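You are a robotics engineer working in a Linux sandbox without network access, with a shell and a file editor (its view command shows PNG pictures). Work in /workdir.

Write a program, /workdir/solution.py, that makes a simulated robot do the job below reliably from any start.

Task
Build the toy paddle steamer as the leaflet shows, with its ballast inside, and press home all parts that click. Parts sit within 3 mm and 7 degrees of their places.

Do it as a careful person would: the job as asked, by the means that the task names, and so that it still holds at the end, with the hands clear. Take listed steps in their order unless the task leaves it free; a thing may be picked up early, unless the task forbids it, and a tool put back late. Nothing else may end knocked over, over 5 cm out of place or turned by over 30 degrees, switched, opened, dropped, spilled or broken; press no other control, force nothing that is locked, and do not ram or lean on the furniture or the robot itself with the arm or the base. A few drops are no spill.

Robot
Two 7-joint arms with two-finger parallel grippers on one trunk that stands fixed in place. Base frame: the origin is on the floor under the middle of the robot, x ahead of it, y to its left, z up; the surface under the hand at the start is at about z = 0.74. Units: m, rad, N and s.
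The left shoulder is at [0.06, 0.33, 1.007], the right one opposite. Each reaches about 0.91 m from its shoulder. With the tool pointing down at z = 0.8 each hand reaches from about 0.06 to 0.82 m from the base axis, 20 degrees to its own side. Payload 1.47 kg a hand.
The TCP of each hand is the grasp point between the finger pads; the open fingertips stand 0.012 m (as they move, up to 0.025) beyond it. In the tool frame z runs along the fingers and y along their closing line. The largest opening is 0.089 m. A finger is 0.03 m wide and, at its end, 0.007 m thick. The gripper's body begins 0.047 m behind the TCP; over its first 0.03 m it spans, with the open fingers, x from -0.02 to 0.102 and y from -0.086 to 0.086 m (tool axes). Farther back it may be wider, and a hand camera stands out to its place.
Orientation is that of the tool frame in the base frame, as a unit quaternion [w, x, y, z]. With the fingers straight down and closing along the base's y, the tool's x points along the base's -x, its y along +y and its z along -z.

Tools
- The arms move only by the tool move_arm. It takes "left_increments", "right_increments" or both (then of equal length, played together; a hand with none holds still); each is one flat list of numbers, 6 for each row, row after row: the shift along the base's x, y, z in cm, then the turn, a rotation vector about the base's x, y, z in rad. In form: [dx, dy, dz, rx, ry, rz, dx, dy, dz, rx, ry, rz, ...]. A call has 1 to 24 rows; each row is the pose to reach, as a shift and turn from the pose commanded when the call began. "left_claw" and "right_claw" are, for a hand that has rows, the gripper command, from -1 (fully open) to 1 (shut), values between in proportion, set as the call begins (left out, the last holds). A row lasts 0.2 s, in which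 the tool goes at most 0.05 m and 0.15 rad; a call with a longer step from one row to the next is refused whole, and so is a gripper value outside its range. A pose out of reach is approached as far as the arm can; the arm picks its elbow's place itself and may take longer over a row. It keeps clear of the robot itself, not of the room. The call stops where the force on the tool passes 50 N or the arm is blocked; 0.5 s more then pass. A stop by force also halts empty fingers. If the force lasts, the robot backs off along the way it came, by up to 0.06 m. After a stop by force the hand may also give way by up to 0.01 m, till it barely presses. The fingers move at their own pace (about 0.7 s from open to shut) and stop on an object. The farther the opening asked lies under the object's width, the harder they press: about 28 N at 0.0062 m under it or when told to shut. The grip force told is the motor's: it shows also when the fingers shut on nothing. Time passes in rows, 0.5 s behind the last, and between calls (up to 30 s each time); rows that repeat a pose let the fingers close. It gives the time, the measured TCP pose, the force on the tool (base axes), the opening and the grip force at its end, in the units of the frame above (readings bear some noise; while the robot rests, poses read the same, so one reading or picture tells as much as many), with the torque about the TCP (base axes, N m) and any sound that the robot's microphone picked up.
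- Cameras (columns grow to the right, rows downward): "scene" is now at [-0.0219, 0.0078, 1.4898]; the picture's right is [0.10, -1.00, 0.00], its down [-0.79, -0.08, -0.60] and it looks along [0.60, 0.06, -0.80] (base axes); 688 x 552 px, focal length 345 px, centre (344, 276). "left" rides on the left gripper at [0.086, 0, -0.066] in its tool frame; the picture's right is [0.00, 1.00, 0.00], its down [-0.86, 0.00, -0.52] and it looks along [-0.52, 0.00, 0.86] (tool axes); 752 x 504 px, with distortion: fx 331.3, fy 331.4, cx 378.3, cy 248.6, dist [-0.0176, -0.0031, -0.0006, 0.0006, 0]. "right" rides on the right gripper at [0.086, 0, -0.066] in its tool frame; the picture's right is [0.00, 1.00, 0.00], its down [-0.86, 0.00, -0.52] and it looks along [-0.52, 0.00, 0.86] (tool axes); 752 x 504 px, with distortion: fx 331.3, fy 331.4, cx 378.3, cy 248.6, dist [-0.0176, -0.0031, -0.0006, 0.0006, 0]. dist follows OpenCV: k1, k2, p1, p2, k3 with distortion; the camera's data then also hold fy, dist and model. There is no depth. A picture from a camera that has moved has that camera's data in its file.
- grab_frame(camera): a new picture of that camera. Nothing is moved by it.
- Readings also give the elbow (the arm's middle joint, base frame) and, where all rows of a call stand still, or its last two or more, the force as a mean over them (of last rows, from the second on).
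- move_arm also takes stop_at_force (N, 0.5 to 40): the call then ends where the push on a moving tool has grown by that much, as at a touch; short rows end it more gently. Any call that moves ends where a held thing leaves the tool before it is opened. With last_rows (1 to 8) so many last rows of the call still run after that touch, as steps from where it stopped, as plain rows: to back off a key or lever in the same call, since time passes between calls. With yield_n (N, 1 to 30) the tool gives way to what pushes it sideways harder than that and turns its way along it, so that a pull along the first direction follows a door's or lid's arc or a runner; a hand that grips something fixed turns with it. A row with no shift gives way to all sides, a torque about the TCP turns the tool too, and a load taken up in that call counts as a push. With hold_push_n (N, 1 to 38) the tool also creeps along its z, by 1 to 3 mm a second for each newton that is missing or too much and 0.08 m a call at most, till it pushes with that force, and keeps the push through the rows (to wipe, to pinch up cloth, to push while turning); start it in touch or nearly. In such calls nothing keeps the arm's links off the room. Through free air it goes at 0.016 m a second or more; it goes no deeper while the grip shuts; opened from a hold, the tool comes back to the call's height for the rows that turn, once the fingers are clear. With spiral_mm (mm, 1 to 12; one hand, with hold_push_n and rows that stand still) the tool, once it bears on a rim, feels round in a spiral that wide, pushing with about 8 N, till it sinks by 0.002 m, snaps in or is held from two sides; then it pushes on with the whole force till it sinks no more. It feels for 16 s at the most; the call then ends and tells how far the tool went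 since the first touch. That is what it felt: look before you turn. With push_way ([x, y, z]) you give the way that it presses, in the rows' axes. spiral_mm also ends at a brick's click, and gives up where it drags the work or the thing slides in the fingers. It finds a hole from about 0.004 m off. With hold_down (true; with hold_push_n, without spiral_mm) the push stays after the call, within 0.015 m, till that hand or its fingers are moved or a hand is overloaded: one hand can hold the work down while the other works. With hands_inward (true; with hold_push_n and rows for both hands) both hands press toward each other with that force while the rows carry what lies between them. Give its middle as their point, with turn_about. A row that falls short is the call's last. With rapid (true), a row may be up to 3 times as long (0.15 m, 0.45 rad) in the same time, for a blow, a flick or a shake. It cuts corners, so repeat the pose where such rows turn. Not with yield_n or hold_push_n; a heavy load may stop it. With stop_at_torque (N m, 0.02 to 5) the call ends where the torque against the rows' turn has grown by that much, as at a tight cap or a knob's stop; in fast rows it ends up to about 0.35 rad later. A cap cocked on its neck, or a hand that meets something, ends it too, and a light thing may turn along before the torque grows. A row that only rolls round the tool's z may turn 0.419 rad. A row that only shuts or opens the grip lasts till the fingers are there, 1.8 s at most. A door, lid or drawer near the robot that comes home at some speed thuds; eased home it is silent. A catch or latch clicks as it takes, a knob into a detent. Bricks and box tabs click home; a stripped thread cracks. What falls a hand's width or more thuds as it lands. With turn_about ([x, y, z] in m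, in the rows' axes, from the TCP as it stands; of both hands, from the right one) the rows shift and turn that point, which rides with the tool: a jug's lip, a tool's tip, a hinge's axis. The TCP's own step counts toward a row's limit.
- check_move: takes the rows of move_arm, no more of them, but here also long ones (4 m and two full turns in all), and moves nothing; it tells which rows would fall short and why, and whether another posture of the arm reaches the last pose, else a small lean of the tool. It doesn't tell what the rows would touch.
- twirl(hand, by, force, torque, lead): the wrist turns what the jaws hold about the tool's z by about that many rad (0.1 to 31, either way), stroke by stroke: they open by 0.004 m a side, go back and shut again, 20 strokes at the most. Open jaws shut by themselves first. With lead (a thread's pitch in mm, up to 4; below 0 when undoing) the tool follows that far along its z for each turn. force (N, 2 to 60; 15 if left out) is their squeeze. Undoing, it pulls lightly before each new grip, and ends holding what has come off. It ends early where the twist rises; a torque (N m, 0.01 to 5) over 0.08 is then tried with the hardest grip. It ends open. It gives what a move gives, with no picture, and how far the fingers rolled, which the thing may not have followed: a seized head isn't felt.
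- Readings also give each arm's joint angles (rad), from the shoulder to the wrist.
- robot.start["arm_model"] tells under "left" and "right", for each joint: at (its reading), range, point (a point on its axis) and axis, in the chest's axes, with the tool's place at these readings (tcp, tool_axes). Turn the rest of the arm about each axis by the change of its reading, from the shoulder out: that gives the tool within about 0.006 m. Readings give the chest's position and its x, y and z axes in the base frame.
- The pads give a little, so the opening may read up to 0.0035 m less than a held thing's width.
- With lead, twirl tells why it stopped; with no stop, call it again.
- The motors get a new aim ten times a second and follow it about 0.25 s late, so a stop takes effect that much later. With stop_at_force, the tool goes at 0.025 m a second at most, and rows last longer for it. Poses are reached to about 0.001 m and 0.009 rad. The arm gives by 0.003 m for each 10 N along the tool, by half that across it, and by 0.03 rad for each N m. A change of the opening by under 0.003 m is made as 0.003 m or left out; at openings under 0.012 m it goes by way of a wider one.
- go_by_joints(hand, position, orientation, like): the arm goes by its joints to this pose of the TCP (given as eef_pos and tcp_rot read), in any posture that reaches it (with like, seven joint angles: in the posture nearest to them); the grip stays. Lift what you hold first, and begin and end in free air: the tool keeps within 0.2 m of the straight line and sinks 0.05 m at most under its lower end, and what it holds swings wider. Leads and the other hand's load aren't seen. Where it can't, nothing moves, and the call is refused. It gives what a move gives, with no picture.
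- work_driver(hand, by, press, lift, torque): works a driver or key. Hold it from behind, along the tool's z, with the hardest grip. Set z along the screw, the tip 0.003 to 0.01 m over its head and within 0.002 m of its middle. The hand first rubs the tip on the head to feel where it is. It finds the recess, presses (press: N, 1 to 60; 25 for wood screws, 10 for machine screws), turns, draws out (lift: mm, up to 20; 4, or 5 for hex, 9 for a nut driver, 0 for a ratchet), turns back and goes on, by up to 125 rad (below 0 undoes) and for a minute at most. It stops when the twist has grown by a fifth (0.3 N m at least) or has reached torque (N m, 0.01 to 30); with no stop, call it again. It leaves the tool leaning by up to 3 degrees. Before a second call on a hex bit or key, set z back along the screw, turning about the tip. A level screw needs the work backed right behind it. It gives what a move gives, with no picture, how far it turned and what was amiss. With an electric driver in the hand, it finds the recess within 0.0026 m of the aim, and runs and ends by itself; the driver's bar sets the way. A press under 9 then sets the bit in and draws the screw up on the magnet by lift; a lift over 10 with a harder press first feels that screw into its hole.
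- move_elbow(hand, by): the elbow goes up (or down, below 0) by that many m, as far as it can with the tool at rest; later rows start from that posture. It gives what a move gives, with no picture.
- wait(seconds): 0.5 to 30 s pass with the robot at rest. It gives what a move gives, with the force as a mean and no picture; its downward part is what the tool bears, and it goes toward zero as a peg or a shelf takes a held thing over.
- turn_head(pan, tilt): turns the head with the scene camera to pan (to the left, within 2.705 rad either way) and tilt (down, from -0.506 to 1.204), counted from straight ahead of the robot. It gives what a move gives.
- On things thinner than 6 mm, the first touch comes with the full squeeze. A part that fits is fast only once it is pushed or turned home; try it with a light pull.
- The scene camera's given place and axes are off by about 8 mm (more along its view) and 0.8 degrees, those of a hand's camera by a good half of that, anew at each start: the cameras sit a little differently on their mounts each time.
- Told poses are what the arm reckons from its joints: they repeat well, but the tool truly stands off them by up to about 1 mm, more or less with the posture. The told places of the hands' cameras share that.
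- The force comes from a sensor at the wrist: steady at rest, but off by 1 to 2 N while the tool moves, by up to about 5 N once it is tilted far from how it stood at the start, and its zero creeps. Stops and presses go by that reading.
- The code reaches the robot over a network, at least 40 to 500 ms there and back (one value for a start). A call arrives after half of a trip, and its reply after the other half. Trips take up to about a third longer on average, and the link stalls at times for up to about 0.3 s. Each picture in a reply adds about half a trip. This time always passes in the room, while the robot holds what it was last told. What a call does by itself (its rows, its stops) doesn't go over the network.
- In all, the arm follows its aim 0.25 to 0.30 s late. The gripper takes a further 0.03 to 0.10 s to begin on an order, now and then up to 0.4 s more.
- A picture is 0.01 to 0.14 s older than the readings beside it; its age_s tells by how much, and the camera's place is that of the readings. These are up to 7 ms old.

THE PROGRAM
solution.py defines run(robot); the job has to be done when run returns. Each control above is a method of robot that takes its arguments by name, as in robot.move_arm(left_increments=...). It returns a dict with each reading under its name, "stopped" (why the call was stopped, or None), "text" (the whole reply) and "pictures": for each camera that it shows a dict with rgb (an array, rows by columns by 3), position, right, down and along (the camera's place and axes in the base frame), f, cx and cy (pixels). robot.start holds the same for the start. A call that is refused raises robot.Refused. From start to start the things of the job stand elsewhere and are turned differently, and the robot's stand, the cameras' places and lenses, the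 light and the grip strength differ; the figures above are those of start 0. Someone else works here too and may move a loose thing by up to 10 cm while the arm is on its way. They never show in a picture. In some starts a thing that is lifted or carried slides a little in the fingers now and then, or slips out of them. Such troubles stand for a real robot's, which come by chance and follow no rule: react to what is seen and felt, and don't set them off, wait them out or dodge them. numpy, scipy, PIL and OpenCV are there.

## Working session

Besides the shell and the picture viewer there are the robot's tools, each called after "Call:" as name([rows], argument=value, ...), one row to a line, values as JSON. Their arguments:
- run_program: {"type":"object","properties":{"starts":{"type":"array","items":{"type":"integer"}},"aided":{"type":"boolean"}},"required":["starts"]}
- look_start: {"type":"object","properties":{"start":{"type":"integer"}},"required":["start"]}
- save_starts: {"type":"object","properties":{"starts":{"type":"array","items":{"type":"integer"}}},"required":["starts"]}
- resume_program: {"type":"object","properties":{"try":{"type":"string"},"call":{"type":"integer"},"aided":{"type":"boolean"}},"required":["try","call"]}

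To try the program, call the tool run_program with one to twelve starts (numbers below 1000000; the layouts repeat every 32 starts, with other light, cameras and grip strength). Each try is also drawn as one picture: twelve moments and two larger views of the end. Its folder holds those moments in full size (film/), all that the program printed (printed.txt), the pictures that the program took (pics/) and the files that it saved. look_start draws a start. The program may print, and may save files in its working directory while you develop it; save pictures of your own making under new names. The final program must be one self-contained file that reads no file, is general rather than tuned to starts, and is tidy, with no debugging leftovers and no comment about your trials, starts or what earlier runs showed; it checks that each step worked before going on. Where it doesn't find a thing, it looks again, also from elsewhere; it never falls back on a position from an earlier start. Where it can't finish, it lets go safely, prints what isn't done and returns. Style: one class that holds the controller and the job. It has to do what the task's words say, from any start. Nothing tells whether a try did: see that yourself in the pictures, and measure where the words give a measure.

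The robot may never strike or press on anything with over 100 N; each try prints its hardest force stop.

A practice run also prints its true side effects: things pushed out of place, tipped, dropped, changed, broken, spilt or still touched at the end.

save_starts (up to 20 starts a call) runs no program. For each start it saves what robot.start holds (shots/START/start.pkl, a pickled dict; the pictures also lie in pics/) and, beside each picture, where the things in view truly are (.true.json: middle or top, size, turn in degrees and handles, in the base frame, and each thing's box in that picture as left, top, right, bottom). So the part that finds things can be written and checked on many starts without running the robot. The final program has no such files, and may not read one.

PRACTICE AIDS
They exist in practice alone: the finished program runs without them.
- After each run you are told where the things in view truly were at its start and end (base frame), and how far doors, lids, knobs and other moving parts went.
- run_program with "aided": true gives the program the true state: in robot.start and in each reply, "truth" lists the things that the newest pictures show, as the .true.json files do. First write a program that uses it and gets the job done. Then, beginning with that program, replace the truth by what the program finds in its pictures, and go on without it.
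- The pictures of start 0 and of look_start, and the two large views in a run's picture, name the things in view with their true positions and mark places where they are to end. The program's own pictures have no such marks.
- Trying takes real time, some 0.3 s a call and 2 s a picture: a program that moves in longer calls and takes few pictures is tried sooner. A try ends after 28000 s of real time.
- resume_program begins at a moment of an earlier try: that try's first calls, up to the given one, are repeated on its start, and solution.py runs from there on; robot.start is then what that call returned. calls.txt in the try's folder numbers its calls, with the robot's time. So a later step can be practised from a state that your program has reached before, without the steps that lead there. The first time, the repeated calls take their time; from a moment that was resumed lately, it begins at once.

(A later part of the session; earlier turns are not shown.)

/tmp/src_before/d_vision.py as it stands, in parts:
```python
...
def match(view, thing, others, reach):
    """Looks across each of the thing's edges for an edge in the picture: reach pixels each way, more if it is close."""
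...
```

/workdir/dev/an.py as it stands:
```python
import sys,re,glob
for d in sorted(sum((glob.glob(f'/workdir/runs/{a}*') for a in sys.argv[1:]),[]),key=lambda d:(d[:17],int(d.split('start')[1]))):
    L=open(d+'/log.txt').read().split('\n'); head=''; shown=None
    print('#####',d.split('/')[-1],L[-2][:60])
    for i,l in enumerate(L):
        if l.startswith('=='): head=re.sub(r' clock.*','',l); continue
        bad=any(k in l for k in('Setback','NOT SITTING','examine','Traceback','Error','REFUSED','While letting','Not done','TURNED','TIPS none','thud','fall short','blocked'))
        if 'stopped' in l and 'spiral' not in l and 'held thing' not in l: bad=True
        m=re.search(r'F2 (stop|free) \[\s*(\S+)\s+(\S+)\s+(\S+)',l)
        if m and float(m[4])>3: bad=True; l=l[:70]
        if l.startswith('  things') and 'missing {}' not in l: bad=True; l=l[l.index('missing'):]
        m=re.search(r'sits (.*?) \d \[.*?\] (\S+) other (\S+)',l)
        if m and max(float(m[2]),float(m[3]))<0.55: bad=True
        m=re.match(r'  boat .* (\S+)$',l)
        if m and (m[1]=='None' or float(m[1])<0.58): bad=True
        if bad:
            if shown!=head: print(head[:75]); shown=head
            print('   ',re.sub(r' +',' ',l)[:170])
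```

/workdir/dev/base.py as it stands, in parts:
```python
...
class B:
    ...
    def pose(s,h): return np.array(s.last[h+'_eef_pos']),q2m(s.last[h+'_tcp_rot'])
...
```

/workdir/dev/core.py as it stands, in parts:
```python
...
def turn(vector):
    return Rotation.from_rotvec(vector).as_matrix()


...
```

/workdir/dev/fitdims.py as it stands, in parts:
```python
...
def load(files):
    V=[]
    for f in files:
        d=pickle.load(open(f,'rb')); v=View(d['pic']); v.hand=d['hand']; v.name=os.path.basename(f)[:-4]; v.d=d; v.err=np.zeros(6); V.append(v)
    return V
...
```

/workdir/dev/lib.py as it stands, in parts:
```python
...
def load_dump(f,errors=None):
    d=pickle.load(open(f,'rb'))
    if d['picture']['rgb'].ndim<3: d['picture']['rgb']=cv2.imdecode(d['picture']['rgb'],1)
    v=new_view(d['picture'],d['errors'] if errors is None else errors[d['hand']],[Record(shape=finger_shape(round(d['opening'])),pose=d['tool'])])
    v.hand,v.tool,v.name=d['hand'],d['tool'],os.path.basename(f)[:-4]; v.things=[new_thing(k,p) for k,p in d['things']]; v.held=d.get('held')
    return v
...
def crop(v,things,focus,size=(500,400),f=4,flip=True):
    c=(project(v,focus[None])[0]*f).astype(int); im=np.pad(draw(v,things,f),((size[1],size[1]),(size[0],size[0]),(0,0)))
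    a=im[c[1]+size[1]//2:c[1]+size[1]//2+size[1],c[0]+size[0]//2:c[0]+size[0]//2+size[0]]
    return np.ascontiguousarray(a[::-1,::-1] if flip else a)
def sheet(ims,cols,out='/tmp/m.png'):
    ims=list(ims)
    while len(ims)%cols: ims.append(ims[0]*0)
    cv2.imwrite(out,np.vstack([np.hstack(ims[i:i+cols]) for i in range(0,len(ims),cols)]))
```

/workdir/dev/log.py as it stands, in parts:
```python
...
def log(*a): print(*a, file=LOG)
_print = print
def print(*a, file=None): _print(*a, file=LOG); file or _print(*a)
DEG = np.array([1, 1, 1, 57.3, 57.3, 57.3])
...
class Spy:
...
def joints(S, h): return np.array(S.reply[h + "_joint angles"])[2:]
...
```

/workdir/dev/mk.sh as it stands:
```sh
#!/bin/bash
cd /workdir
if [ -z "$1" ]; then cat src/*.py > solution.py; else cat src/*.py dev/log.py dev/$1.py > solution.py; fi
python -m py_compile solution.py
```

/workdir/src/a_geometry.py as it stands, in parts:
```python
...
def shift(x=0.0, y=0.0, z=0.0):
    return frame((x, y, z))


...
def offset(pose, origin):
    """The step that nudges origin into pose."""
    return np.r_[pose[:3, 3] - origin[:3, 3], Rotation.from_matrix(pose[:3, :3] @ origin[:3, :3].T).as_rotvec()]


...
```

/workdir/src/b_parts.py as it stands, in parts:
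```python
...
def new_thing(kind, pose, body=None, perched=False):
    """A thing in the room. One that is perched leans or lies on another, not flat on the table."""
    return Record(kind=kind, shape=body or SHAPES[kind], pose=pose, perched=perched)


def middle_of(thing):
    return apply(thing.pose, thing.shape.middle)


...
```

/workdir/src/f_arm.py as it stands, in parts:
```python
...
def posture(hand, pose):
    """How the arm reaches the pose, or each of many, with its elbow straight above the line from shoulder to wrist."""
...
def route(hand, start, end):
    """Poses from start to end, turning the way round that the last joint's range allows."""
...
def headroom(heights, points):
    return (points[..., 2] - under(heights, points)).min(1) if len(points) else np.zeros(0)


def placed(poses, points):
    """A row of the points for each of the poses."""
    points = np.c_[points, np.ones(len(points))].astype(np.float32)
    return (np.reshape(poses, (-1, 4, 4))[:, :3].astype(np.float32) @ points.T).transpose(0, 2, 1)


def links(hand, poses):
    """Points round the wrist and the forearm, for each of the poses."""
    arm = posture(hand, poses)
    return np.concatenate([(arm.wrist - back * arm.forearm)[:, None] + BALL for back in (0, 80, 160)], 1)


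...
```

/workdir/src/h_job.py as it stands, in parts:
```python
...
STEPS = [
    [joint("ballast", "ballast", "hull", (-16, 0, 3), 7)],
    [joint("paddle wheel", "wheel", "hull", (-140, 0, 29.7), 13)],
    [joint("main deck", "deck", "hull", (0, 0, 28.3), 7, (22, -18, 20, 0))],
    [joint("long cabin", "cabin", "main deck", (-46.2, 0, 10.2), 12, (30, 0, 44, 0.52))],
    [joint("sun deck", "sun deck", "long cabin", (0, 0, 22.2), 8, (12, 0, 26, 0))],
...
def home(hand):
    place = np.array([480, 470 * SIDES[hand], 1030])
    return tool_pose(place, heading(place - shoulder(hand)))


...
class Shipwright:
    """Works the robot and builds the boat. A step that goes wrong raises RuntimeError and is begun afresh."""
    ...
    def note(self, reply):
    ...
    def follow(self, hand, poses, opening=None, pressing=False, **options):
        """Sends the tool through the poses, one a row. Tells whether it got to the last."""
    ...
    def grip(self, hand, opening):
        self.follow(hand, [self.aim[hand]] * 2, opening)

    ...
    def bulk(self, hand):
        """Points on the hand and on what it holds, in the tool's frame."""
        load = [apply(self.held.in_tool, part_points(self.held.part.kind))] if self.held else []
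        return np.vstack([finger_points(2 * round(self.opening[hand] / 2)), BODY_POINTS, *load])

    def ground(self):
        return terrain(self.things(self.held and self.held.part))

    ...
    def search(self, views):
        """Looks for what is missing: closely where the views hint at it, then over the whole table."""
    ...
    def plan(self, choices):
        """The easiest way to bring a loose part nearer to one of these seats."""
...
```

```bash
cd /workdir && python dev/an.py 011 | cut -c1-200
```

```text
##### 011_start0 end 560 1311.6 1812 done 17 fast 10
== [348] ring -> life ring right cost 2.4 w33 tilt 0/0 at [ 661. -219.]
     [364] F2 stop [-2.5 -0.8 7.4 -0.4 -0.2 -0.8] f [ 0.4 1. -0.1] ope
     boat [0. 0. 0. 0. 0. 0.] 0.22
    Setback: the boat is not where it was.
== [410] barrel -> (90, 0) right cost 6.2 w18 tilt 0/0 at [ 483. -319.]
     TURNED [-22.6 -1.4 178.5] score 0.71 open 14.0 [ 0.2 2.4 -0. 0.6 -0.1]
== [506] lamp -> mast lamp left cost 1.2 w16 tilt 0/0 at [463.  29.]
     [522] F2 stop [ 1.3 -0.1 8.6 -0.4 -0.5 -0.2] f [-0.3 0.6 0.6] ope
##### 011_start1 end 460 955.0 1367 done 17 fast 10
##### 011_start2 end 250 508.3 653 done 7 fast 4
== [50] ballast -> ballast left cost 2.2 w50 tilt 0/0 at [471. 232.]
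    Setback: the ballast has slipped out of the fingers.
     examine ballast at [ 408. -279. 750.] None
     examine ballast at [474. 232. 760.] found 0.71 at [472. 232. 748.] rest (0, 0) perched False
== [214] funnel -> fore funnel left cost 4.6 w21.1 tilt 20/70 at [784.  56.
    Setback: the left arm did not get where it was sent.
    Setback: the left arm did not get where it was sent.
    Setback: the left arm did not get where it was sent.
    Setback: the left arm did not get where it was sent.
    Setback: the left arm did not get where it was sent.
    Setback: the left arm did not get where it was sent.
    While letting go: the left arm did not get where it was sent.
    While letting go: the left arm did not get where it was sent.
    While letting go: the left arm did not get where it was sent.
    Not done: the fore funnel is not fitted; the aft band is not fitted; the fore band is not fitted; the wheelhouse is not fitted; the roof is not fitted; the life ring is n
##### 011_start3 end 506 1041.8 1327 done 17 fast 10
== [107] deck -> main deck left cost 3.9 w40 tilt 0/0 at [710. 324.]
    Setback: the deck has slipped out of the fingers.
     examine deck at [709. 326. 753.] found 0.84 at [708. 326. 753.] rest (0, 0) perched False
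##### 011_start4 end 567 1156.3 1498 done 17 fast 10
== [50] ballast -> ballast left cost 2.4 w50 tilt 0/0 at [653. 183.]
     boat [0. 0. 0. 0. 0. 0.] 0.06
    Setback: the boat is not where it was.
     boat [0. 0. 0. 0. 0. 0.] 0.1
== [182] sun deck -> sun deck left cost 2.4 w54 tilt 0/0 at [393. 370.]
    Setback: the sun deck has slipped out of the fingers.
     examine sun deck at [469. 228. 752.] found 0.78 at [469. 228. 752.] rest (0, 0) perched False
== [423] barrel -> (90, 0) right cost 9.0 w18 tilt 0/0 at [ 444. -389.]
     TURNED [-22.1 1.5 178.6] score 0.72 open 13.6 [-0. 2.5 0. 0.6 -0.1]
== [429] barrel -> (20, 0) right cost 7.3 w18 tilt 10/60 at [ 443. -390.]
    Setback: the barrel has slipped out of the fingers.
     examine barrel at [516. 175. 751.] found 0.79 at [516. 175. 751.] rest (180, 0) perched False
##### 011_start5 end 526 1118.8 1458 done 17 fast 10
##### 011_start8 end 524 1228.8 1677 done 17 fast 10
== [347] ring -> life ring right cost 2.4 w33 tilt 0/0 at [ 575. -169.]
     [363] F2 stop [ 2.3 -0.2 9.3 0.1 0.3 -1.3] f [0.9 0.4 0.9] open -
     [372] F2 stop [-1.8 4.9 9.5 -0.1 -0.4 -0.1] f [2.2 0.2 1.1] open -
     [381] F2 stop [ 0.3 -0.5 3.9 -0.2 0.3 -0.1] f [1.1 0.5 0.8] open -
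    Setback: the life ring does not go into its seat.
##### 011_start9 end 784 1657.1 2283 done 17 fast 8
== [50] ballast -> ballast left cost 2.3 w50 tilt 0/0 at [545. 345.]
    Setback: the fingers missed the ballast.
     examine ballast at [476. 365. 748.] found 0.69 at [476. 365. 748.] rest (0, 0) perched False
== [319] wheelhouse -> wheelhouse left cost 1.1 w36 tilt 10/10 at [ 436. -1
    Setback: the wheelhouse has slipped out of the fingers.
     examine wheelhouse at [475. -23. 753.] found 0.84 at [475. -23. 753.] rest (0, 0) perched False
== [374] press wheelhouse
     [393] move_arm stopped in row 2 (right hand): the arm was blocked 
     push TIPS none 7/2@-0.5 11/3@-0.6 15/2@-0.6 19/4@-1.3 22/2@-1.2 29/5@-1.1 32/4@-1.1 35/4@-1.2 40/4@-1.3 44/5@-1.4 47/4@-1.5 48/4@-1.5 5/1@-0.0 2/1@0.3 1/1@0.3
    Setback: the wheelhouse does not click.
== [406] press wheelhouse
     push TIPS none 5/0@-0.4 11/2@-0.6 15/3@-0.7 20/4@-0.8 24/4@-0.8 27/3@-0.8 32/4@-1.0 4/1@-0.4 3/1@-0.2
    Setback: the wheelhouse does not click.
== [433] press wheelhouse
     [450] move_arm stopped in row 2 (right hand): the force on the tool passed its limit at 54 N (the readings are from after the stop) 
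     push TIPS none 12/2@-1.1 18/4@-1.0 22/5@-1.5 26/5@-1.6 30/5@-1.4 34/6@-1.5 39/7@-1.6 43/8@-1.7 44/5@-2.2 4/2@-1.0 4/2@-0.8
    Setback: the wheelhouse does not click.
== [463] press wheelhouse
     [480] move_arm stopped in row 2 (right hand): the force on the tool passed its limit at 50 N (the readings are from after the stop) 
     push TIPS none 15/3@-1.1 18/2@-1.2 22/4@-1.3 27/4@-1.4 31/5@-1.8 38/5@-1.3 39/5@-2.2 43/5@-2.3 46/4@-2.6 3/1@-0.8 6/0@-0.8
    Setback: the wheelhouse does not click.
== [520] press roof
     [538] move_arm stopped in row 2 (right hand): the arm was blocked 
     push TIPS none 6/1@-0.8 11/1@-0.9 15/1@-0.9 21/4@-1.1 23/2@-1.1 28/3@-1.2 32/3@-1.2 37/3@-1.3 40/2@-1.3 45/3@-1.4 45/2@-1.4 48/3@-1.4 4/1@-0.6 4/1@-0.6
    Setback: the roof does not click.
== [550] press roof
     [567] move_arm stopped in row 2 (right hand): the arm was blocked 
     push TIPS none 6/1@-1.0 11/2@-1.1 14/2@-1.4 20/5@-1.4 23/3@-1.5 28/4@-1.5 32/3@-1.5 36/4@-1.6 40/4@-1.6 44/4@-1.7 46/2@-1.7 5/1@-0.9 5/1@-0.9
    Setback: the roof does not click.
== [580] press roof
     push TIPS none 5/1@-1.0 11/2@-1.0 14/2@-1.0 20/3@-1.1 23/3@-1.1 28/4@-1.2 32/3@-1.2 35/2@-1.3 40/3@-1.3 43/4@-1.4 47/3@-1.4 49/2@-1.4 4/1@-0.7
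    Setback: the roof does not click.
== [610] press roof
     [626] move_arm stopped in row 2 (right hand): the arm was blocked 
     push TIPS none 8/1@-1.3 14/4@-1.3 18/3@-1.4 21/3@-1.4 26/4@-1.4 30/4@-1.4 34/2@-1.5 38/4@-1.5 42/5@-1.6 45/4@-1.6 5/1@-0.7 4/0@-0.7
    Setback: the roof does not click.
== [754] lamp -> mast lamp right cost 1.2 w16 tilt 0/0 at [ 501. -377.]
    Not done: the wheelhouse is not pressed home; the roof is not pressed home.
##### 011_start10 end 305 752.5 1028 done 7 fast 4
== [159] funnel -> fore funnel left cost 3.9 w21.1 tilt 20/70 at [ 399. -27
    Setback: the fingers missed the funnel.
     examine funnel at [ 425. -192. 750.] found 0.86 at [ 425. -192. 750.] rest (90, 0) perched False
== [186] funnel -> aft funnel right cost 3.5 w21.1 tilt 20/70 at [ 718. -13
    Setback: there is no way to fit the fore funnel.
     examine funnel at [ 425. -191. 750.] found 0.83 at [ 425. -192. 750.] rest (90, 0) perched False
    Setback: there is no way to fit the fore funnel.
     examine funnel at [ 425. -191. 750.] found 0.85 at [ 425. -191. 750.] rest (90, 0) perched False
    Setback: there is no way to fit the fore funnel.
     examine funnel at [ 425. -192. 750.] found 0.85 at [ 425. -191. 750.] rest (90, 0) perched False
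    Setback: there is no way to fit the fore funnel.
     examine funnel at [ 425. -192. 750.] found 0.83 at [ 425. -191. 750.] rest (90, 0) perched False
    Setback: there is no way to fit the fore funnel.
     examine funnel at [ 424. -191. 750.] found 0.83 at [ 425. -191. 750.] rest (90, 0) perched False
    Setback: there is no way to fit the fore funnel.
    Not done: the fore funnel is not fitted; the aft band is not fitted; the fore band is not fitted; the wheelhouse is not fitted; the roof is not fitted; the life ring is n
##### 011_start11 end 442 939.0 1318 done 17 fast 10
```

```bash
cd /workdir/runs && sed -n '/\[214\] funnel/,$p' 011_start2/log.txt | cut -c1-260 | head -20; echo; sed -n '/\[319\] wheelh/,/\[406\]/p;/\[4[89].\] roof/,/\[550\]/p' 011_start9/log.txt | cut -c1-260; ls 011_start2 | tail -8; tail -32 011_start2/calls.txt | tr '\n' ';'
```

```text
== [214] funnel -> fore funnel left cost 4.6 w21.1 tilt 20/70 at [784.  56.] clock 464.6 real 628
Setback: the left arm did not get where it was sent.
Setback: the left arm did not get where it was sent.
Setback: the left arm did not get where it was sent.
Setback: the left arm did not get where it was sent.
Setback: the left arm did not get where it was sent.
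Setback: the left arm did not get where it was sent.
While letting go: the left arm did not get where it was sent.
While letting go: the left arm did not get where it was sent.
While letting go: the left arm did not get where it was sent.
Not done: the fore funnel is not fitted; the aft band is not fitted; the fore band is not fitted; the wheelhouse is not fitted; the roof is not fitted; the life ring is not fitted; the port barrel is not fitted; the starboard barrel is not fitted; the mast is 
end 250 508.3 653 done 7 fast 4

== [319] wheelhouse -> wheelhouse left cost 1.1 w36 tilt 10/10 at [ 436. -143.] clock 702.2 real 1039
  picked [ 0.3 -0.   0.2] score 0.90 open 0.0 [ 0.3  1.8 -0.2  0.6 -0.3]
      [330] move_arm stopped in row 7 (left hand): the held thing left the tool 
Setback: the wheelhouse has slipped out of the fingers.
  boat [-0.3  0.  -0.1  0.   0.  -0.1] 0.84
  recognised; adrift False missing {'wheelhouse': 1}
  examine wheelhouse at [475. -23. 753.] found 0.84 at [475. -23. 753.] rest (0, 0) perched False
  things roof:0.90 ring:0.94 lamp:0.88 mast:0.81 barrel:0.73 barrel:0.81 wheelhouse:0.84 missing {} hull [603.3 -85.2] -95 reach [619.2]
== [349] wheelhouse -> wheelhouse right cost 1.1 w36 tilt 10/10 at [475. -23.] clock 772.5 real 1094
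  picked [-0.1  0.4  0. ] score 0.92 open 0.0 [ 0.4  1.9 -0.5  0.9 -0.8]
  held [0.1 0.6 0.3 0.  0.  0.1] 0.78 other 0.79 [-0.1  0.6  0.6  0.  -0.   0.1]
  boat [ 0.1  0.1 -0.1 -0.   0.2  0.1] 0.77
  [364] F4 stop [ 0.3  0.4  0.1 -0.2  0.1 -0.2] f [-0.4  0.3  1.6] open 0.0 [ 0.3  1.4 -0.4  1.2 -0.8]
  push grip none 5/2@0.0 11/4@-0.1 15/4@-0.1 20/4@-0.2 24/3@-0.2 26/2@-0.2 27/2@-0.2 2/0@0.0
== [374] press wheelhouse
  boat [ 1.1  0.6 -0.   0.1 -0.3 -0.1] 0.82
  sits wheelhouse 1 [-0.1  0.2 -0.2 -0.1 -0.2  0.1] 0.92 other 0.91 [ 0.   0.3  0.1 -0.  -0.3  0.2]
      [393] move_arm stopped in row 2 (right hand): the arm was blocked 
      [394] move_arm stopped in row 1 (right hand): the held thing left the tool 
  push TIPS none 7/2@-0.5 11/3@-0.6 15/2@-0.6 19/4@-1.3 22/2@-1.2 29/5@-1.1 32/4@-1.1 35/4@-1.2 40/4@-1.3 44/5@-1.4 47/4@-1.5 48/4@-1.5 5/1@-0.0 2/1@0.3 1/1@0.3
Setback: the wheelhouse does not click.
  boat [ 1.3  0.6 -0.2 -0.2  0.1 -0.2] 0.83
  recognised; adrift False missing {}
  things roof:0.87 ring:0.88 lamp:0.88 mast:0.87 barrel:0.73 barrel:0.76 missing {} hull [605.8 -83.8] -95 reach [621.2]
== [406] press wheelhouse
== [493] roof -> roof right cost 2.1 w42 tilt 0/0 at [ 494. -248.] clock 1033.6 real 1456
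  picked [ 0.5  0.6 -0. ] score 0.91 open 0.0 [ 0.2  2.3 -0.1  0.6 -0.4]
  held [ 0.3  0.3  0.4 -0.  -0.   0.1] 0.73 other 0.66 [-0.3  0.3  1.1 -0.  -0.1  0.1]
  boat [0.2 0.2 0.1 0.1 0.1 0.1] 0.81
  [508] F4 stop [ 0.5 -0.2  0.2  0.1 -0.2 -0.1] f [0.4 1.6 2.2] open 0.0 [ 0.4  1.5 -0.3  1.  -0.9]
  push grip none 6/1@0.2 12/2@0.1 15/2@0.1 20/1@0.1 24/3@-0.1 27/3@-0.2 27/2@-0.3 26/1@-0.3 27/2@-0.5 2/1@-0.3
== [520] press roof
  boat [ 0.7  0.3  0.2 -0.1  0.  -0.1] 0.82
  sits roof 1 [-0.1 -0.3  0.2  0.2 -0.2  0.1] 0.87 other 0.87 [-0.   0.5  1.   1.4 -1.1  0.5]
      [538] move_arm stopped in row 2 (right hand): the arm was blocked 
  push TIPS none 6/1@-0.8 11/1@-0.9 15/1@-0.9 21/4@-1.1 23/2@-1.1 28/3@-1.2 32/3@-1.2 37/3@-1.3 40/2@-1.3 45/3@-1.4 45/2@-1.4 48/3@-1.4 4/1@-0.6 4/1@-0.6
Setback: the roof does not click.
  boat [ 1.1  0.5 -0.2 -0.  -0.  -0.1] 0.79
  recognised; adrift False missing {}
  things ring:0.88 lamp:0.88 mast:0.88 barrel:0.73 barrel:0.75 missing {} hull [612.3 -80.1] -95 reach [626.5]
== [550] press roof
v0182_sight_sun_deck.jpg
v0182_sight_sun_deck.pkl
v0198_pick_funnel.jpg
v0198_pick_funnel.pkl
v0205_sight_aft_funnel.jpg
v0205_sight_aft_funnel.pkl
v0207_sight_aft_funnel.jpg
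v0207_sight_aft_funnel.pkl
219 475.0 s move_arm;220 476.1 s move_arm;221 477.1 s move_arm;222 478.2 s move_arm;223 479.3 s move_arm;224 480.3 s move_arm;225 481.4 s move_arm;226 482.5 s move_arm;227 483.6 s move_arm;228 484.6 s move_arm;229 485.7 s move_arm;230 486.7 s move_arm;231 487.8 s move_arm;232 488.9 s move_arm;233 490.0 s move_arm;234 491.0 s move_arm;235 492.1 s move_arm;236 493.2 s move_arm;237 494.2 s move_arm;238 495.3 s move_arm;239 496.4 s move_arm;240 497.5 s move_arm;241 498.6 s move_arm;242 499.7 s move_arm;243 500.8 s move_arm;244 501.8 s move_arm;245 502.9 s move_arm;246 504.0 s move_arm;247 505.1 s move_arm;248 506.1 s move_arm;249 507.2 s move_arm;250 508.3 s move_arm;
```

```bash
cd /workdir && cat >> dev/lib.py <<'E'
def load_state(f):
    S=Shipwright.__new__(Shipwright); vars(S).update(pickle.load(open(f,'rb'))); return S
E
ls runs/011_start2/state* runs/011_start10/state* | tail -30 | tr '\n' ' '; sed -n 212,222p runs/011_start2/calls.txt; python - <<'E'
exec(open('/workdir/dev/lib.py').read())
S=load_state('/workdir/runs/011_start2/state0214.pkl')
w=S.plan([STEPS[5][1]])
V=w.part.pose@w.likeness@w.grip.tool
print(V, posture('left',V).span, posture('left',shift(z=50)@V).span,posture('left',shift(z=50)@V).joints)
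hand='left'; S.opening[hand]=35
path=np.array(route(hand,home(hand),shift(z=50)@V))
points = np.concatenate([placed(path, S.bulk(hand)), links(hand, path)], 1)
lift = np.maximum(0, 16 - headroom(S.ground().coarse, points))
print(lift.round()); print(posture(hand,path).span.round()); print(posture(hand,path).joints[5].round(2))
E
cd runs/011_start9; ls | grep -i "wheelh" | grep jpg | head -12 | tr '\n' ' '
```

```text
runs/011_start10/state0050.pkl runs/011_start10/state0074.pkl runs/011_start10/state0091.pkl runs/011_start10/state0113.pkl runs/011_start10/state0137.pkl runs/011_start10/state0159.pkl runs/011_start10/state0186.pkl runs/011_start10/state0205.pkl runs/011_start10/state0225.pkl runs/011_start10/state0244.pkl runs/011_start10/state0263.pkl runs/011_start10/state0282.pkl runs/011_start10/state0301.pkl runs/011_start2/state0050.pkl runs/011_start2/state0086.pkl runs/011_start2/state0108.pkl runs/011_start2/state0125.pkl runs/011_start2/state0146.pkl runs/011_start2/state0169.pkl runs/011_start2/state0193.pkl runs/011_start2/state0214.pkl 212 461.5 s move_arm
213 462.8 s move_arm
214 464.6 s move_arm
215 470.6 s move_arm
216 471.8 s move_arm
217 472.9 s move_arm
218 474.0 s move_arm
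219 475.0 s move_arm
220 476.1 s move_arm
221 477.1 s move_arm
222 478.2 s move_arm
[[  0.62  -0.75   0.23 782.76]
 [ -0.71  -0.66  -0.26  57.59]
 [  0.34   0.    -0.94 770.27]
 [  0.     0.     0.     1.  ]] 627.3223848348932 627.1429958828267 [ 0.32  1.07  0.    0.92  0.23  0.86 -0.66]
[0. 0. 0. 0. 0. 0. 0. 0. 0. 0. 0. 0. 0. 0. 0. 0. 0. 0. 0. 0. 0. 0. 0. 0. 0. 0. 0. 0. 0.]
[455. 455. 454. 454. 455. 456. 458. 461. 464. 467. 471. 476. 481. 487. 493. 500. 507. 515. 523. 532. 541. 550. 560. 571. 581. 592. 604. 615. 627.]
[1.27 1.24 1.22 1.19 1.16 1.13 1.1  1.08 1.05 1.02 1.   0.97 0.95 0.93 0.9  0.88 0.87 0.85 0.83 0.82 0.81 0.8  0.8  0.8  0.8  0.8  0.81 0.83 0.86]
v0325_pick_wheelhouse.jpg v0345_examine_wheelhouse.jpg v0347_examine_wheelhouse.jpg v0349_examine_wheelhouse.jpg v0354_pick_wheelhouse.jpg v0360_sight_wheelhouse.jpg v0362_sight_wheelhouse.jpg v0377_sits_wheelhouse.jpg v0410_sits_wheelhouse.jpg v0436_sits_wheelhouse.jpg v0466_sits_wheelhouse.jpg 
```

```bash
cd /workdir/runs/011_start9 && python - <<'E'
exec(open('/workdir/dev/lib.py').read())
ims=[]
for n in ['v0325_pick_wheelhouse','v0345_examine_wheelhouse','v0347_examine_wheelhouse','v0349_examine_wheelhouse','v0354_pick_wheelhouse','v0360_sight_wheelhouse','v0377_sits_wheelhouse']:
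    v=load_dump(n+'.pkl'); T=[t for t in v.things if t.kind=='wheelhouse']
    if v.held: T=[new_thing('wheelhouse',v.tool@v.held[1])]
    ims.append(crop(v,T,middle_of(T[0]),(380,330),4))
sheet(ims,4)
E
```

```text
(no output)
```

View /tmp/m.png

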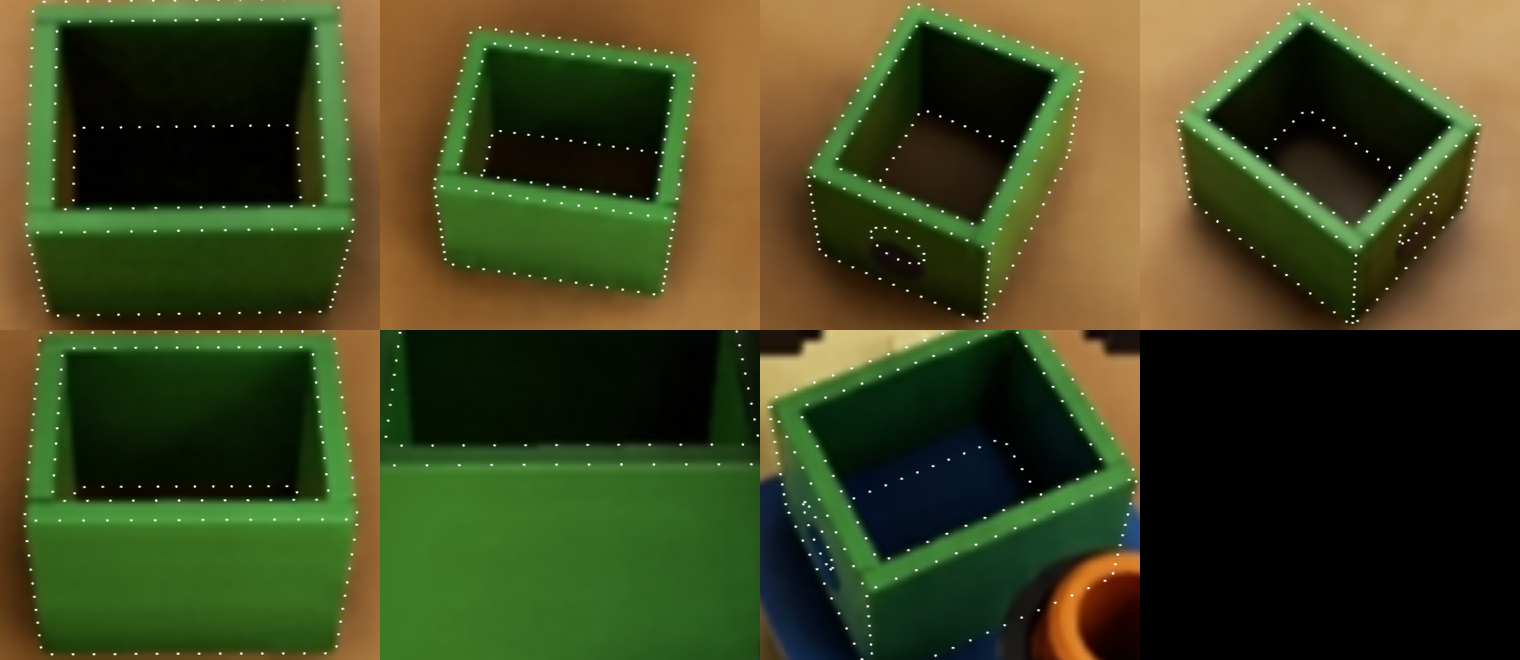

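```bash
cd /workdir && cat > dev/diag.py <<'E'
def run(robot):
    S = Shipwright(Spy(robot))
    _print(S.tool["left"], np.round(robot.start["left_joint angles"], 2).tolist(), robot.start["text"][-700:])
    _print(posture("left", home("left")).joints.round(2).tolist(), [j["range"] for j in robot.start.get("arm_model", {}).get("left", {}).get("joints", [])])
    S.follow("left", [home("left")] * 3)
    _print(offset(S.tool["left"], home("left")) * DEG, np.round(S.reply["left_joint angles"], 2).tolist(), S.reply["text"][-500:])
    t = home("left"); turn = np.roll(Rotation.from_matrix(t[:3, :3]).as_quat(), 1)
    S.note(robot.go_by_joints(hand="left", position=(t[:3, 3] / 1000).tolist(), orientation=turn.tolist(), like=posture("left", t).joints.tolist()))
    _print(offset(S.tool["left"], home("left")) * DEG, np.round(S.reply["left_joint angles"], 2).tolist(), S.reply["text"][-300:])
E
dev/mk.sh diag
```

```text
(no output)
```

Call:
resume_program(try="011_start2", call=217, aided=true)

```text
start 2: the program ran to its end; ended at 479 s after 2 calls; force stops 0; side effects: none; picture: runs/012_start2/film.png
truly, at the start (base frame, m): toy hull middle [0.595, 0.121, 0.76], turned -70.0 degrees; ballast block middle [0.472, 0.232, 0.748], turned -96.0 degrees; paddle wheel middle [0.526, 0.359, 0.762], turned -65.0 degrees; funnel band middle [0.413, 0.134, 0.747], turned -124.0 degrees; funnel band middle [0.545, -0.048, 0.747], turned 173.0 degrees; toy mast middle [0.551, -0.288, 0.781], turned -125.0 degrees; life ring middle [0.672, -0.155, 0.744], turned 88.0 degrees; main deck middle [0.752, 0.21, 0.753], turned -92.0 degrees; long cabin middle [0.583, 0.529, 0.755], turned 120.0 degrees; sun deck middle [0.454, 0.472, 0.752], turned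 79.0 degrees; wheelhouse middle [0.401, -0.169, 0.753], turned 43.0 degrees; wheelhouse roof middle [0.733, -0.138, 0.747], turned -30.0 degrees; toy funnel middle [0.532, -0.126, 0.75], turned -169.0 degrees; toy barrel middle [0.63, -0.103, 0.749], turned 35.0 degrees; toy funnel middle [0.784, 0.055, 0.75], turned 131.0 degrees; toy barrel middle [0.465, -0.194, 0.749], turned 72.0 degrees
truly, at the end (base frame, m): toy hull middle [0.594, 0.121, 0.76], turned -71.0 degrees; ballast block middle [0.598, 0.113, 0.752], turned -71.0 degrees; paddle wheel middle [0.556, 0.23, 0.77], turned -70.0 degrees; funnel band middle [0.413, 0.134, 0.747], turned -124.0 degrees; funnel band middle [0.545, -0.048, 0.747], turned 173.0 degrees; toy mast middle [0.551, -0.288, 0.781], turned -125.0 degrees; life ring middle [0.672, -0.155, 0.744], turned 88.0 degrees; main deck middle [0.602, 0.098, 0.782], turned -71.0 degrees; long cabin middle [0.587, 0.141, 0.794], turned 110.0 degrees; sun deck middle [0.587, 0.141, 0.813], turned -70.0 degrees; wheelhouse middle [0.401, -0.169, 0.753], turned 43.0 degrees; wheelhouse roof middle [0.733, -0.138, 0.747], turned -30.0 degrees; toy funnel middle [0.575, 0.176, 0.836], turned 140.0 degrees; toy barrel middle [0.63, -0.103, 0.749], turned 35.0 degrees; toy funnel middle [0.784, 0.055, 0.75], turned 131.0 degrees; toy barrel middle [0.465, -0.194, 0.749], turned 72.0 degrees
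[[   0.9    0.4    0.   484.7]
 [   0.4   -0.9   -0.   454.7]
 [   0.     0.    -1.  1023.3]
 [   0.     0.     0.     1. ]] [-0.26, 0.39, -0.07, 1.36, -3.07, -1.36, -3.05] , -3.047]
left_elbow: [0.2141, 0.375, 1.258]
left hand out of reach, approached as far as the arm can: row 2 (row 2: joint 5, 7 at its end (1 is at the shoulder); short by 0.015 m and 0.122 rad)
right_eef_pos: [0.4799, -0.4701, 1.03]
right_tcp_rot: [-0.002, 0.987, -0.161, 0.001]
right_force: [0.2, 0.4, -0.4]
right_ft_torque: [-0.07, 0.04, 0.01]
right_opening: 0.0887
right_gripper_force: 0.0
right_joint angles: [-0.26, -0.124, -0.061, 1.995, -0.003, 1.267, 0.003]
right_elbow: [0.0748, -0.3369, 1.304]
left joints allow a turn about the tool's z of: [0.0, -6.283]
chest position: [-0.0, -0.0001, 1.007]
chest axes: [[1.0, 0.0, 0.0], [0.0, 1.0, 0.0], [0.0, 0.0, 1.0]]
head pan, tilt: [0.202, 0.955]
[-0.32, -0.12, -0.0, 1.99, 0.0, 1.27, -0.0] []
[  4.7 -15.1  -6.7  -2.   -2.2   6.4] [-0.26, 0.39, -0.07, 1.36, -3.07, -1.36, -3.05] ef_pos: [0.4798, -0.4701, 1.0301]
right_tcp_rot: [-0.002, 0.987, -0.161, 0.001]
right_force: [0.1, 0.4, -0.4]
right_ft_torque: [-0.08, 0.03, 0.01]
right_opening: 0.0887
right_gripper_force: 0.1
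right_joint angles: [-0.26, -0.124, -0.061, 1.995, -0.003, 1.269, 0.003]
right_elbow: [0.0748, -0.3369, 1.304]
left joints allow a turn about the tool's z of: [0.0, -6.283]
chest position: [-0.0, -0.0001, 1.007]
chest axes: [[1.0, 0.0, 0.0], [0.0, 1.0, 0.0], [0.0, 0.0, 1.0]]
head pan, tilt: [0.202, 0.955]
[-0.5  0.2 -0.2 -0.1 -0.  -0. ] [-0.28, -0.12, -0.04, 2.0, -0.0, 1.27, 0.0] 1, 0.02]
right_opening: 0.0887
right_gripper_force: 0.0
right_joint angles: [-0.26, -0.124, -0.061, 1.995, -0.003, 1.269, 0.003]
right_elbow: [0.0748, -0.3369, 1.304]
chest position: [-0.0, -0.0001, 1.007]
chest axes: [[1.0, 0.0, 0.0], [0.0, 1.0, 0.0], [0.0, 0.0, 1.0]]
head pan, tilt: [0.202, 0.955]
```

```bash
cd /workdir && python - <<'E'
exec(open('/workdir/dev/lib.py').read())
S=load_state('/workdir/runs/011_start10/state0205.pkl'); ch=[STEPS[5][1]]
print([(t.kind,middle_of(t)[:2].round().tolist()) for t in S.loose], S.shunned)
F=[t for t in S.loose if t.kind=='funnel'][0]; print(F.pose, S.plan(ch))
L=list(S.loose)
for t in L:
    if t is not F and norm(middle_of(t)-middle_of(F))<120:
        S.loose=[o for o in L if o is not t]; w=S.plan(ch); print('without',t.kind, w and (w.cost,w.rest))
S=load_state('/workdir/runs/011_start2/state0193.pkl'); w=S.plan(STEPS[5]); A=shift(z=45)@w.goal@w.grip.tool
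J=posture(w.hand,np.array(route(w.hand,A,home(w.hand)))).joints; print(J[4:].round(2))
E
cd runs/011_start8; sed -n '/\[347\] ring/,/barrel/p' log.txt | cut -c1-220; cd ../011_start0;  sed -n '/\[348\] ring/,/barrel/p;/\[506\] lamp/,/push/p' log.txt | cut -c1-220; cd ../011_start4;  sed -n '/\[429\] barrel/,/examine/p' log.txt | cut -c1-220
```

```text
[('wheelhouse', [498.0, -188.0]), ('roof', [527.0, 30.0]), ('ring', [411.0, -90.0]), ('lamp', [392.0, -179.0]), ('mast', [484.0, -116.0]), ('band', [519.0, -347.0]), ('band', [353.0, 66.0]), ('barrel', [684.0, -76.0]), ('barrel', [590.0, -56.0]), ('funnel', [425.0, -192.0])] [array([[   0.7 ,   -0.67,    0.25,  397.49],
       [  -0.63,   -0.74,   -0.23, -276.2 ],
       [   0.34,   -0.  ,   -0.94,  770.27],
       [   0.  ,    0.  ,    0.  ,    1.  ]])]
[[  -0.     -0.62    0.79  406.53]
 [  -0.      0.79    0.62 -205.81]
 [  -1.      0.     -0.    750.19]
 [   0.      0.      0.      1.  ]] None
without wheelhouse None
without ring None
without lamp (np.float64(5.002697621401211), None)
without mast None
[[ 2.31  2.26  2.21  2.15  2.09  2.02  1.95  1.87  1.79  1.7   1.6   1.51  1.41  1.31  1.22  1.12  1.04  0.95  0.87  0.8   0.73  0.67  0.61  0.55  0.5   0.45  0.41  0.37  0.33  0.29  0.25  0.22  0.18  0.15  0.12  0.09
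   0.06  0.03 -0.  ]
 [ 0.82  0.77  0.73  0.69  0.65  0.62  0.59  0.56  0.54  0.53  0.51  0.51  0.51  0.51  0.52  0.53  0.55  0.57  0.6   0.63  0.66  0.69  0.72  0.76  0.79  0.83  0.86  0.9   0.93  0.97  1.    1.04  1.07  1.11  1.14  1.17
   1.21  1.24  1.27]
 [ 0.41  0.4   0.39  0.39  0.4   0.4   0.42  0.44  0.46  0.48  0.51  0.54  0.57  0.59  0.61  0.63  0.65  0.65  0.66  0.65  0.65  0.63  0.62  0.6   0.57  0.54  0.51  0.48  0.44  0.41  0.37  0.33  0.28  0.24  0.19  0.15
   0.1   0.05  0.  ]]
== [347] ring -> life ring right cost 2.4 w33 tilt 0/0 at [ 575. -169.] clock 805.8 real 1115
  picked [-0.6 -0.   0. ] score 0.85 open -0.6 [ 0.2  2.  -0.1  0.7  0.1]
  held [-0.4 -0.1 -0.3 -0.  -0.  -0. ] 0.84 other 0.85 [-0.3 -0.1 -0.4 -0.  -0.  -0. ]
  boat [-2.1 -2.1 -1.1  0.1  0.1  0.4] 0.76
  [361] F4 stop [-0.2  0.8 14.2 -0.2  0.1  0.1] f [0.6 0.5 0.7] open -0.6 [ 0.3  1.6 -0.2  0.9  0.2]
  [363] F2 stop [ 2.3 -0.2  9.3  0.1  0.3 -1.3] f [0.9 0.4 0.9] open -0.9 [ 0.3  1.6 -0.2  0.9  0.3]
  held [-0.1 -0.1 -0.2 -0.  -0.1  0. ] 0.22 other 0.44 [ -4.4   0.    1.9  -0.  -23.6  -0. ]
  boat [ 1.1 -1.1 -0.1 -0.  -0.  -0.2] 0.74
  [370] F4 stop [0.1 0.5 9.8 0.1 0.  0.4] f [0.8 0.4 0.7] open -0.9 [ 0.3  1.6 -0.2  0.9  0.2]
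  [372] F2 stop [-1.8  4.9  9.5 -0.1 -0.4 -0.1] f [2.2 0.2 1.1] open -0.9 [ 0.3  1.6 -0.2  0.9  0.2]
  HELD [-0.1  0.1 -0.1  0.  -0.2 -0. ] 0.29 other 0.71 [ -2.3   0.2  -1.   -0.  -24.1  -0. ]
  boat [-3.1  4.1  0.2  0.1  0.1  0.4] 0.75
  [379] F4 stop [-0.1  0.5 13.4 -0.3  0.4  0.3] f [0.4 0.1 0.7] open -0.9 [ 0.1  2.1 -0.4  0.2  0.4]
      [380] spiral stopped in row 2 (right hand): it sank and bears again, or is held from two sides 
  [381] F2 stop [ 0.3 -0.5  3.9 -0.2  0.3 -0.1] f [1.1 0.5 0.8] open -0.9 [ 0.1  2.1 -0.4  0.2  0.5]
Setback: the life ring does not go into its seat.
  HELD [ 0.  -0.5 -0.3  0.  -0.3  0. ] 0.58 other 0.89 [-0.8 -0.4 -0.2 -0.  -9.7 -0. ]
  [387] F3 stop [ 0.5  0.1  8.7  0.  -0.2  0.1] f [1.5 0.4 1. ] open -0.9 [-0.3  2.5 -0.3 -0.4  0.4]
  boat [ 0.8  0.3 -0.  -0.1  0.1 -0.3] 0.8
  recognised; adrift False missing {}
  things ring:0.80 lamp:0.88 mast:0.92 barrel:0.78 barrel:0.77 missing {} hull [586.8 -20.8] 121 reach [627.4]
== [348] ring -> life ring right cost 2.4 w33 tilt 0/0 at [ 661. -219.] clock 786.2 real 1132
  picked [-0.1  0.6 -0. ] score 0.84 open -0.6 [ 0.1  1.6 -0.1  0.8 -0. ]
  held [-0.5  0.1 -0.3 -0.  -0.2 -0. ] 0.85 other 0.86 [-0.4  0.1 -0.5 -0.  -0.1  0. ]
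  boat [ 1.4 -0.3  0.3  0.  -0.1 -0.1] 0.8
  [362] F4 stop [ 0.6  0.4 14.3 -0.2  0.2  0.1] f [-0.2  0.2  0.1] open -0.6 [ 0.2  1.8 -0.2  0.8  0.1]
  [364] F2 stop [-2.5 -0.8  7.4 -0.4 -0.2 -0.8] f [ 0.4  1.  -0.1] open -0.6 [ 0.2  1.8 -0.2  0.8  0.2]
  held [ 1.  -0.1  0.4 -0.  -0.4 -0. ] 0.40 other 0.62 [ -1.1   0.    0.   -0.  -15.4  -0. ]
  boat [0. 0. 0. 0. 0. 0.] 0.22
Setback: the boat is not where it was.
  HELD [ 0.  -0.2  0.  -0.  -0.2 -0. ] 0.46 other 0.85 [ -2.   -0.2  -0.7  -0.1 -14.2  -0. ]
  [374] F3 stop [-0.7  0.1  6.4  0.1  0.1  0.2] f [0.  0.2 0.5] open -1.0 [ 0.1  1.9 -0.1  0.4 -0. ]
  boat [-6.3 -2.7 -0.6  0.1  0.1  1.9] 0.68
  boat [-0.4  0.3  0.5  0.1  0.1 -0.3] 0.68
  recognised; adrift False missing {}
  things ring:0.64 lamp:0.71 mast:0.77 barrel:0.68 barrel:0.65 missing {} hull [563.7  11.6] -93 reach [566.4]
== [506] lamp -> mast lamp left cost 1.2 w16 tilt 0/0 at [463.  29.] clock 1181.6 real 1621
  picked [0.  0.4 0. ] score 0.61 open -0.4 [ 0.4  2.1 -0.2  0.7  0. ]
  HELD [ 0.   0.3  0.3  0.  -0.1 -0. ] 0.63 other 0.92 [-2.   0.4  1.9 -0.  -3.9 -0. ]
  boat [-0.4  0.1  0.1  0.1  0.1 -0. ] 0.76
  [520] F4 stop [ 0.3 -0.2  8.5 -0.1 -0.1  0.2] f [-0.2  0.4  1.1] open -0.4 [ 0.3  1.5 -0.2  1.   0.2]
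  [522] F2 stop [ 1.3 -0.1  8.6 -0.4 -0.5 -0.2] f [-0.3  0.6  0.6] open -0.4 [ 0.3  1.5 -0.2  1.   0.2]
  held [-0.2 -0.3  0.  -0.  -0.   0. ] 1.00 other 0.98 [-0.3 -0.3  0.1 -0.  -0.   0. ]
  boat [ 0.1 -0.2  0.2  0.  -0.   0.1] 0.77
  [530] F4 free [ 0.3  0.1 -0.6 -0.  -0.1 -0.1] f [-0.7  0.9  5.4] open -0.4 [ 0.3  1.5 -0.2  1.   0.2]
  push grip none 9/1@-0.7 13/2@-1.1 16/1@-1.8 19/1@-2.4 6/1@-1.1
== [429] barrel -> (20, 0) right cost 7.3 w18 tilt 10/60 at [ 443. -390.] clock 877.6 real 1217
  picked [ 0.1  0.1 -0.3] score 0.81 open 0.0 [-0.   2.4 -0.   0.8 -0. ]
  held [ 0.1 -0.1  0.1  0.   0.  -0. ] 0.10 other 0.10 [ 0.3 -0.1  1.4  0.   0.  -0. ]
      [440] move_arm stopped in row 1 (right hand): the held thing left the tool 
Setback: the barrel has slipped out of the fingers.
  boat [ 1.1 -0.4 -0.2  0.1  0.1  0. ] 0.73
  recognised; adrift False missing {'barrel': 1}
  examine barrel at [516. 175. 751.] found 0.79 at [516. 175. 751.] rest (180, 0) perched False
```

```bash
cd /workdir && cat > dev/st.py <<'E'
import sys,re,glob,numpy as np,collections
np.set_printoptions(suppress=True,precision=2,linewidth=200)
rows=collections.defaultdict(list); off=[]
for d in sum((glob.glob(f'/workdir/runs/{a}*') for a in sys.argv[1:]),[]):
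    for l in open(d+'/log.txt'):
        m=re.match(r'== \[\d+\] (.*?) -> (.*?) (left|right) cost \S+ w\S+ tilt (\d+)/(\d+)',l)
        if m: kind,hand,tilt,first,held=m[1],m[3],int(m[5]),True,None
        if l.startswith(('  held','  HELD')) and held is None: held=l
        m=re.search(r'F4 (stop|free) \[(.*?)\]',l)
        if m and first:
            v=np.array(m[2].split(),float); first=False; rows[kind].append((v[2],d[-8:],held)); off.append((hand,tilt,*v[:2]))
for k,r in rows.items(): print(k,len(r),np.sort([x[0] for x in r]))
for h in('left','right'):
    a=np.array([o[2:] for o in off if o[0]==h and o[1]<45]); print(h,len(a),a.mean(0),a.std(0))
if 'LAMP' in sys.argv:
    for x in rows['lamp']: print(x[0],x[1],re.sub(' +',' ',x[2]).strip())
E
python dev/st.py 010 011 LAMP; sed -n '/\[193\] funnel/,/\[214\]/p' runs/011_start2/log.txt | cut -c1-200
```

```text
ballast 12 [0.5 0.7 0.9 1.  1.  1.3 5.4 5.5 5.9 6.5 6.8 7. ]
wheel 12 [-0.   0.2  0.2  0.3  0.3  0.3  0.4  0.5  0.8  0.8  0.8  0.9]
deck 12 [1.3 1.4 1.5 1.5 1.6 1.7 1.8 1.8 2.  2.2 2.2 4. ]
cabin 12 [1.  1.1 1.1 1.2 1.2 1.2 1.2 1.3 1.5 1.5 1.7 1.8]
sun deck 12 [0.4 0.7 0.9 0.9 1.  1.  1.  1.1 1.2 1.2 1.5 4.2]
funnel 22 [ 0.3  0.5  0.6  0.9  1.   1.1  1.1  1.2  1.2  1.2  1.3  1.3  1.4  1.5  1.5  1.6  1.6  1.6  1.8  2.   2.1 10.5]
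band 20 [-0.8 -0.6 -0.6 -0.5 -0.3 -0.2 -0.1  0.   0.1  0.1  0.2  0.2  0.2  0.3  0.3  0.5  0.8  6.1 17.6 17.6]
wheelhouse 10 [0.1 0.9 1.  1.1 1.1 1.2 1.2 1.3 1.8 2. ]
roof 10 [0.2 0.9 1.  1.  1.2 1.2 1.5 1.5 1.8 3.2]
ring 12 [ 0.1  0.7  0.7  0.7  1.  13.4 13.6 13.6 13.9 14.2 14.2 14.3]
barrel 20 [1.1 3.6 4.5 4.6 4.6 5.  5.2 5.2 5.2 5.3 5.6 5.6 5.6 5.7 5.7 5.7 5.8 5.9 5.9 8.3]
mast 10 [-1.2 -1.1 -1.  -0.6 -0.4 -0.4 -0.3  0.   0.3 11.3]
lamp 10 [-0.4  0.4  0.5  1.1  1.1  1.8  1.9  1.9  8.5  8.8]
left 72 [ 0.25 -0.16] [0.26 0.26]
right 68 [0.21 0.21] [0.27 0.27]
8.8 0_start7 HELD [ 0.1 0.9 0.4 0. -0.1 0. ] 0.64 other 0.93 [-1.6 1. 1.8 -0. -2.2 -0. ]
1.1 0_start6 held [ 0.2 0.9 0.4 0. -0. -0.1] 0.79 other 0.86 [-0.7 0.9 1. -0. -0.1 -0.1]
0.5 1_start3 held [-0.4 1. -0. -0. -0. -0. ] 0.90 other 0.96 [-0.4 1. 0. -0. -0.1 -0. ]
0.4 1_start8 HELD [-0.5 0.3 0. -0. -0.1 -0. ] 0.72 other 0.94 [-2.1 0.3 1.3 0. -3.5 -0. ]
-0.4 _start11 held [ 0.2 0. 0.4 -0. -0.1 -0. ] 0.80 other 0.91 [-0.7 0. 1.5 -0. -0.1 0. ]
1.9 1_start1 HELD [ 0. 0. 0.3 0. -0.1 0. ] 0.68 other 1.00 [-1. 0. 0.3 -0. -8.1 -0. ]
1.1 1_start5 held [-0.2 -0.3 0.2 0. -0.1 0. ] 0.76 other 0.98 [-1.6 -0.3 2.1 0. 1.6 0. ]
1.8 1_start4 held [-0. 0. 0.2 -0. -0. -0. ] 0.54 other 0.56 [-0.4 0. 0.6 -0. -0. -0. ]
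8.5 1_start0 HELD [ 0. 0.3 0.3 0. -0.1 -0. ] 0.63 other 0.92 [-2. 0.4 1.9 -0. -3.9 -0. ]
1.9 1_start9 held [ 0.3 -0.2 0.3 -0. -0.1 -0. ] 0.81 other 0.83 [-0.7 -0.2 1.6 0. -0.1 0. ]
== [193] funnel -> aft funnel left cost 3.3 w21.1 tilt 20/70 at [ 532. -126.] clock 422.7 real 589
  picked [ 0.4  0.1 -0. ] score 0.78 open -0.3 [ 0.5  1.5 -0.9  0.9  1.6]
  held [ 0.2  0.   0.2 -0.  -0.2  0. ] 0.74 other 0.79 [-0.   0.   0.5 -0.  -0.3  0. ]
  boat [ 0.4 -0.5 -0.7 -0.2 -0.2  0. ] 0.8
  [209] F4 stop [ 0.4 -0.1  1.6 -0.1 -0.3  0.3] f [-0.2 -0.1  1.3] open -0.3 [ 1.2  2.3 -2.8  0.2 -2.1]
      [211] move_arm  snap
  push grip CLICK 6/0@1.3 11/1@0.2 1/0@0.5
== [214] funnel -> fore funnel left cost 4.6 w21.1 tilt 20/70 at [784.  56.] clock 464.6 real 628
```

```bash
cd /workdir/runs && python - <<'E'
exec(open('/workdir/dev/lib.py').read())
ims=[]
def add(f,kind,sc,nominal=None):
    v=load_dump(f); T=[t for t in v.things if t.kind==kind]
    if v.held and v.held[0]==kind: T=[new_thing(kind,v.tool@v.held[1])]
    ims.append(crop(v,T,middle_of(T[0]),(380,330),sc))
for d in ['011_start0','011_start3','011_start11']:
    add(sorted(glob.glob(d+'/*pick_lamp.pkl'))[0],'lamp',6)
add(sorted(glob.glob('011_start3/*sits_paddle_wheel.pkl'))[-1],'lamp',8)
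for d in ['011_start0','011_start3','011_start11','011_start1']:
    add(sorted(glob.glob(d+'/*sight_mast_lamp.pkl'))[0],'lamp',4)
for d in ['011_start0','011_start3']:
    add(sorted(glob.glob(d+'/*sight_ballast.pkl'))[0],'ballast',2)
for d in ['011_start0','011_start3']:
    add(sorted(glob.glob(d+'/*sight_life_ring.pkl'))[0],'ring',3)
sheet(ims,4)
E
```

```text
(no output)
```

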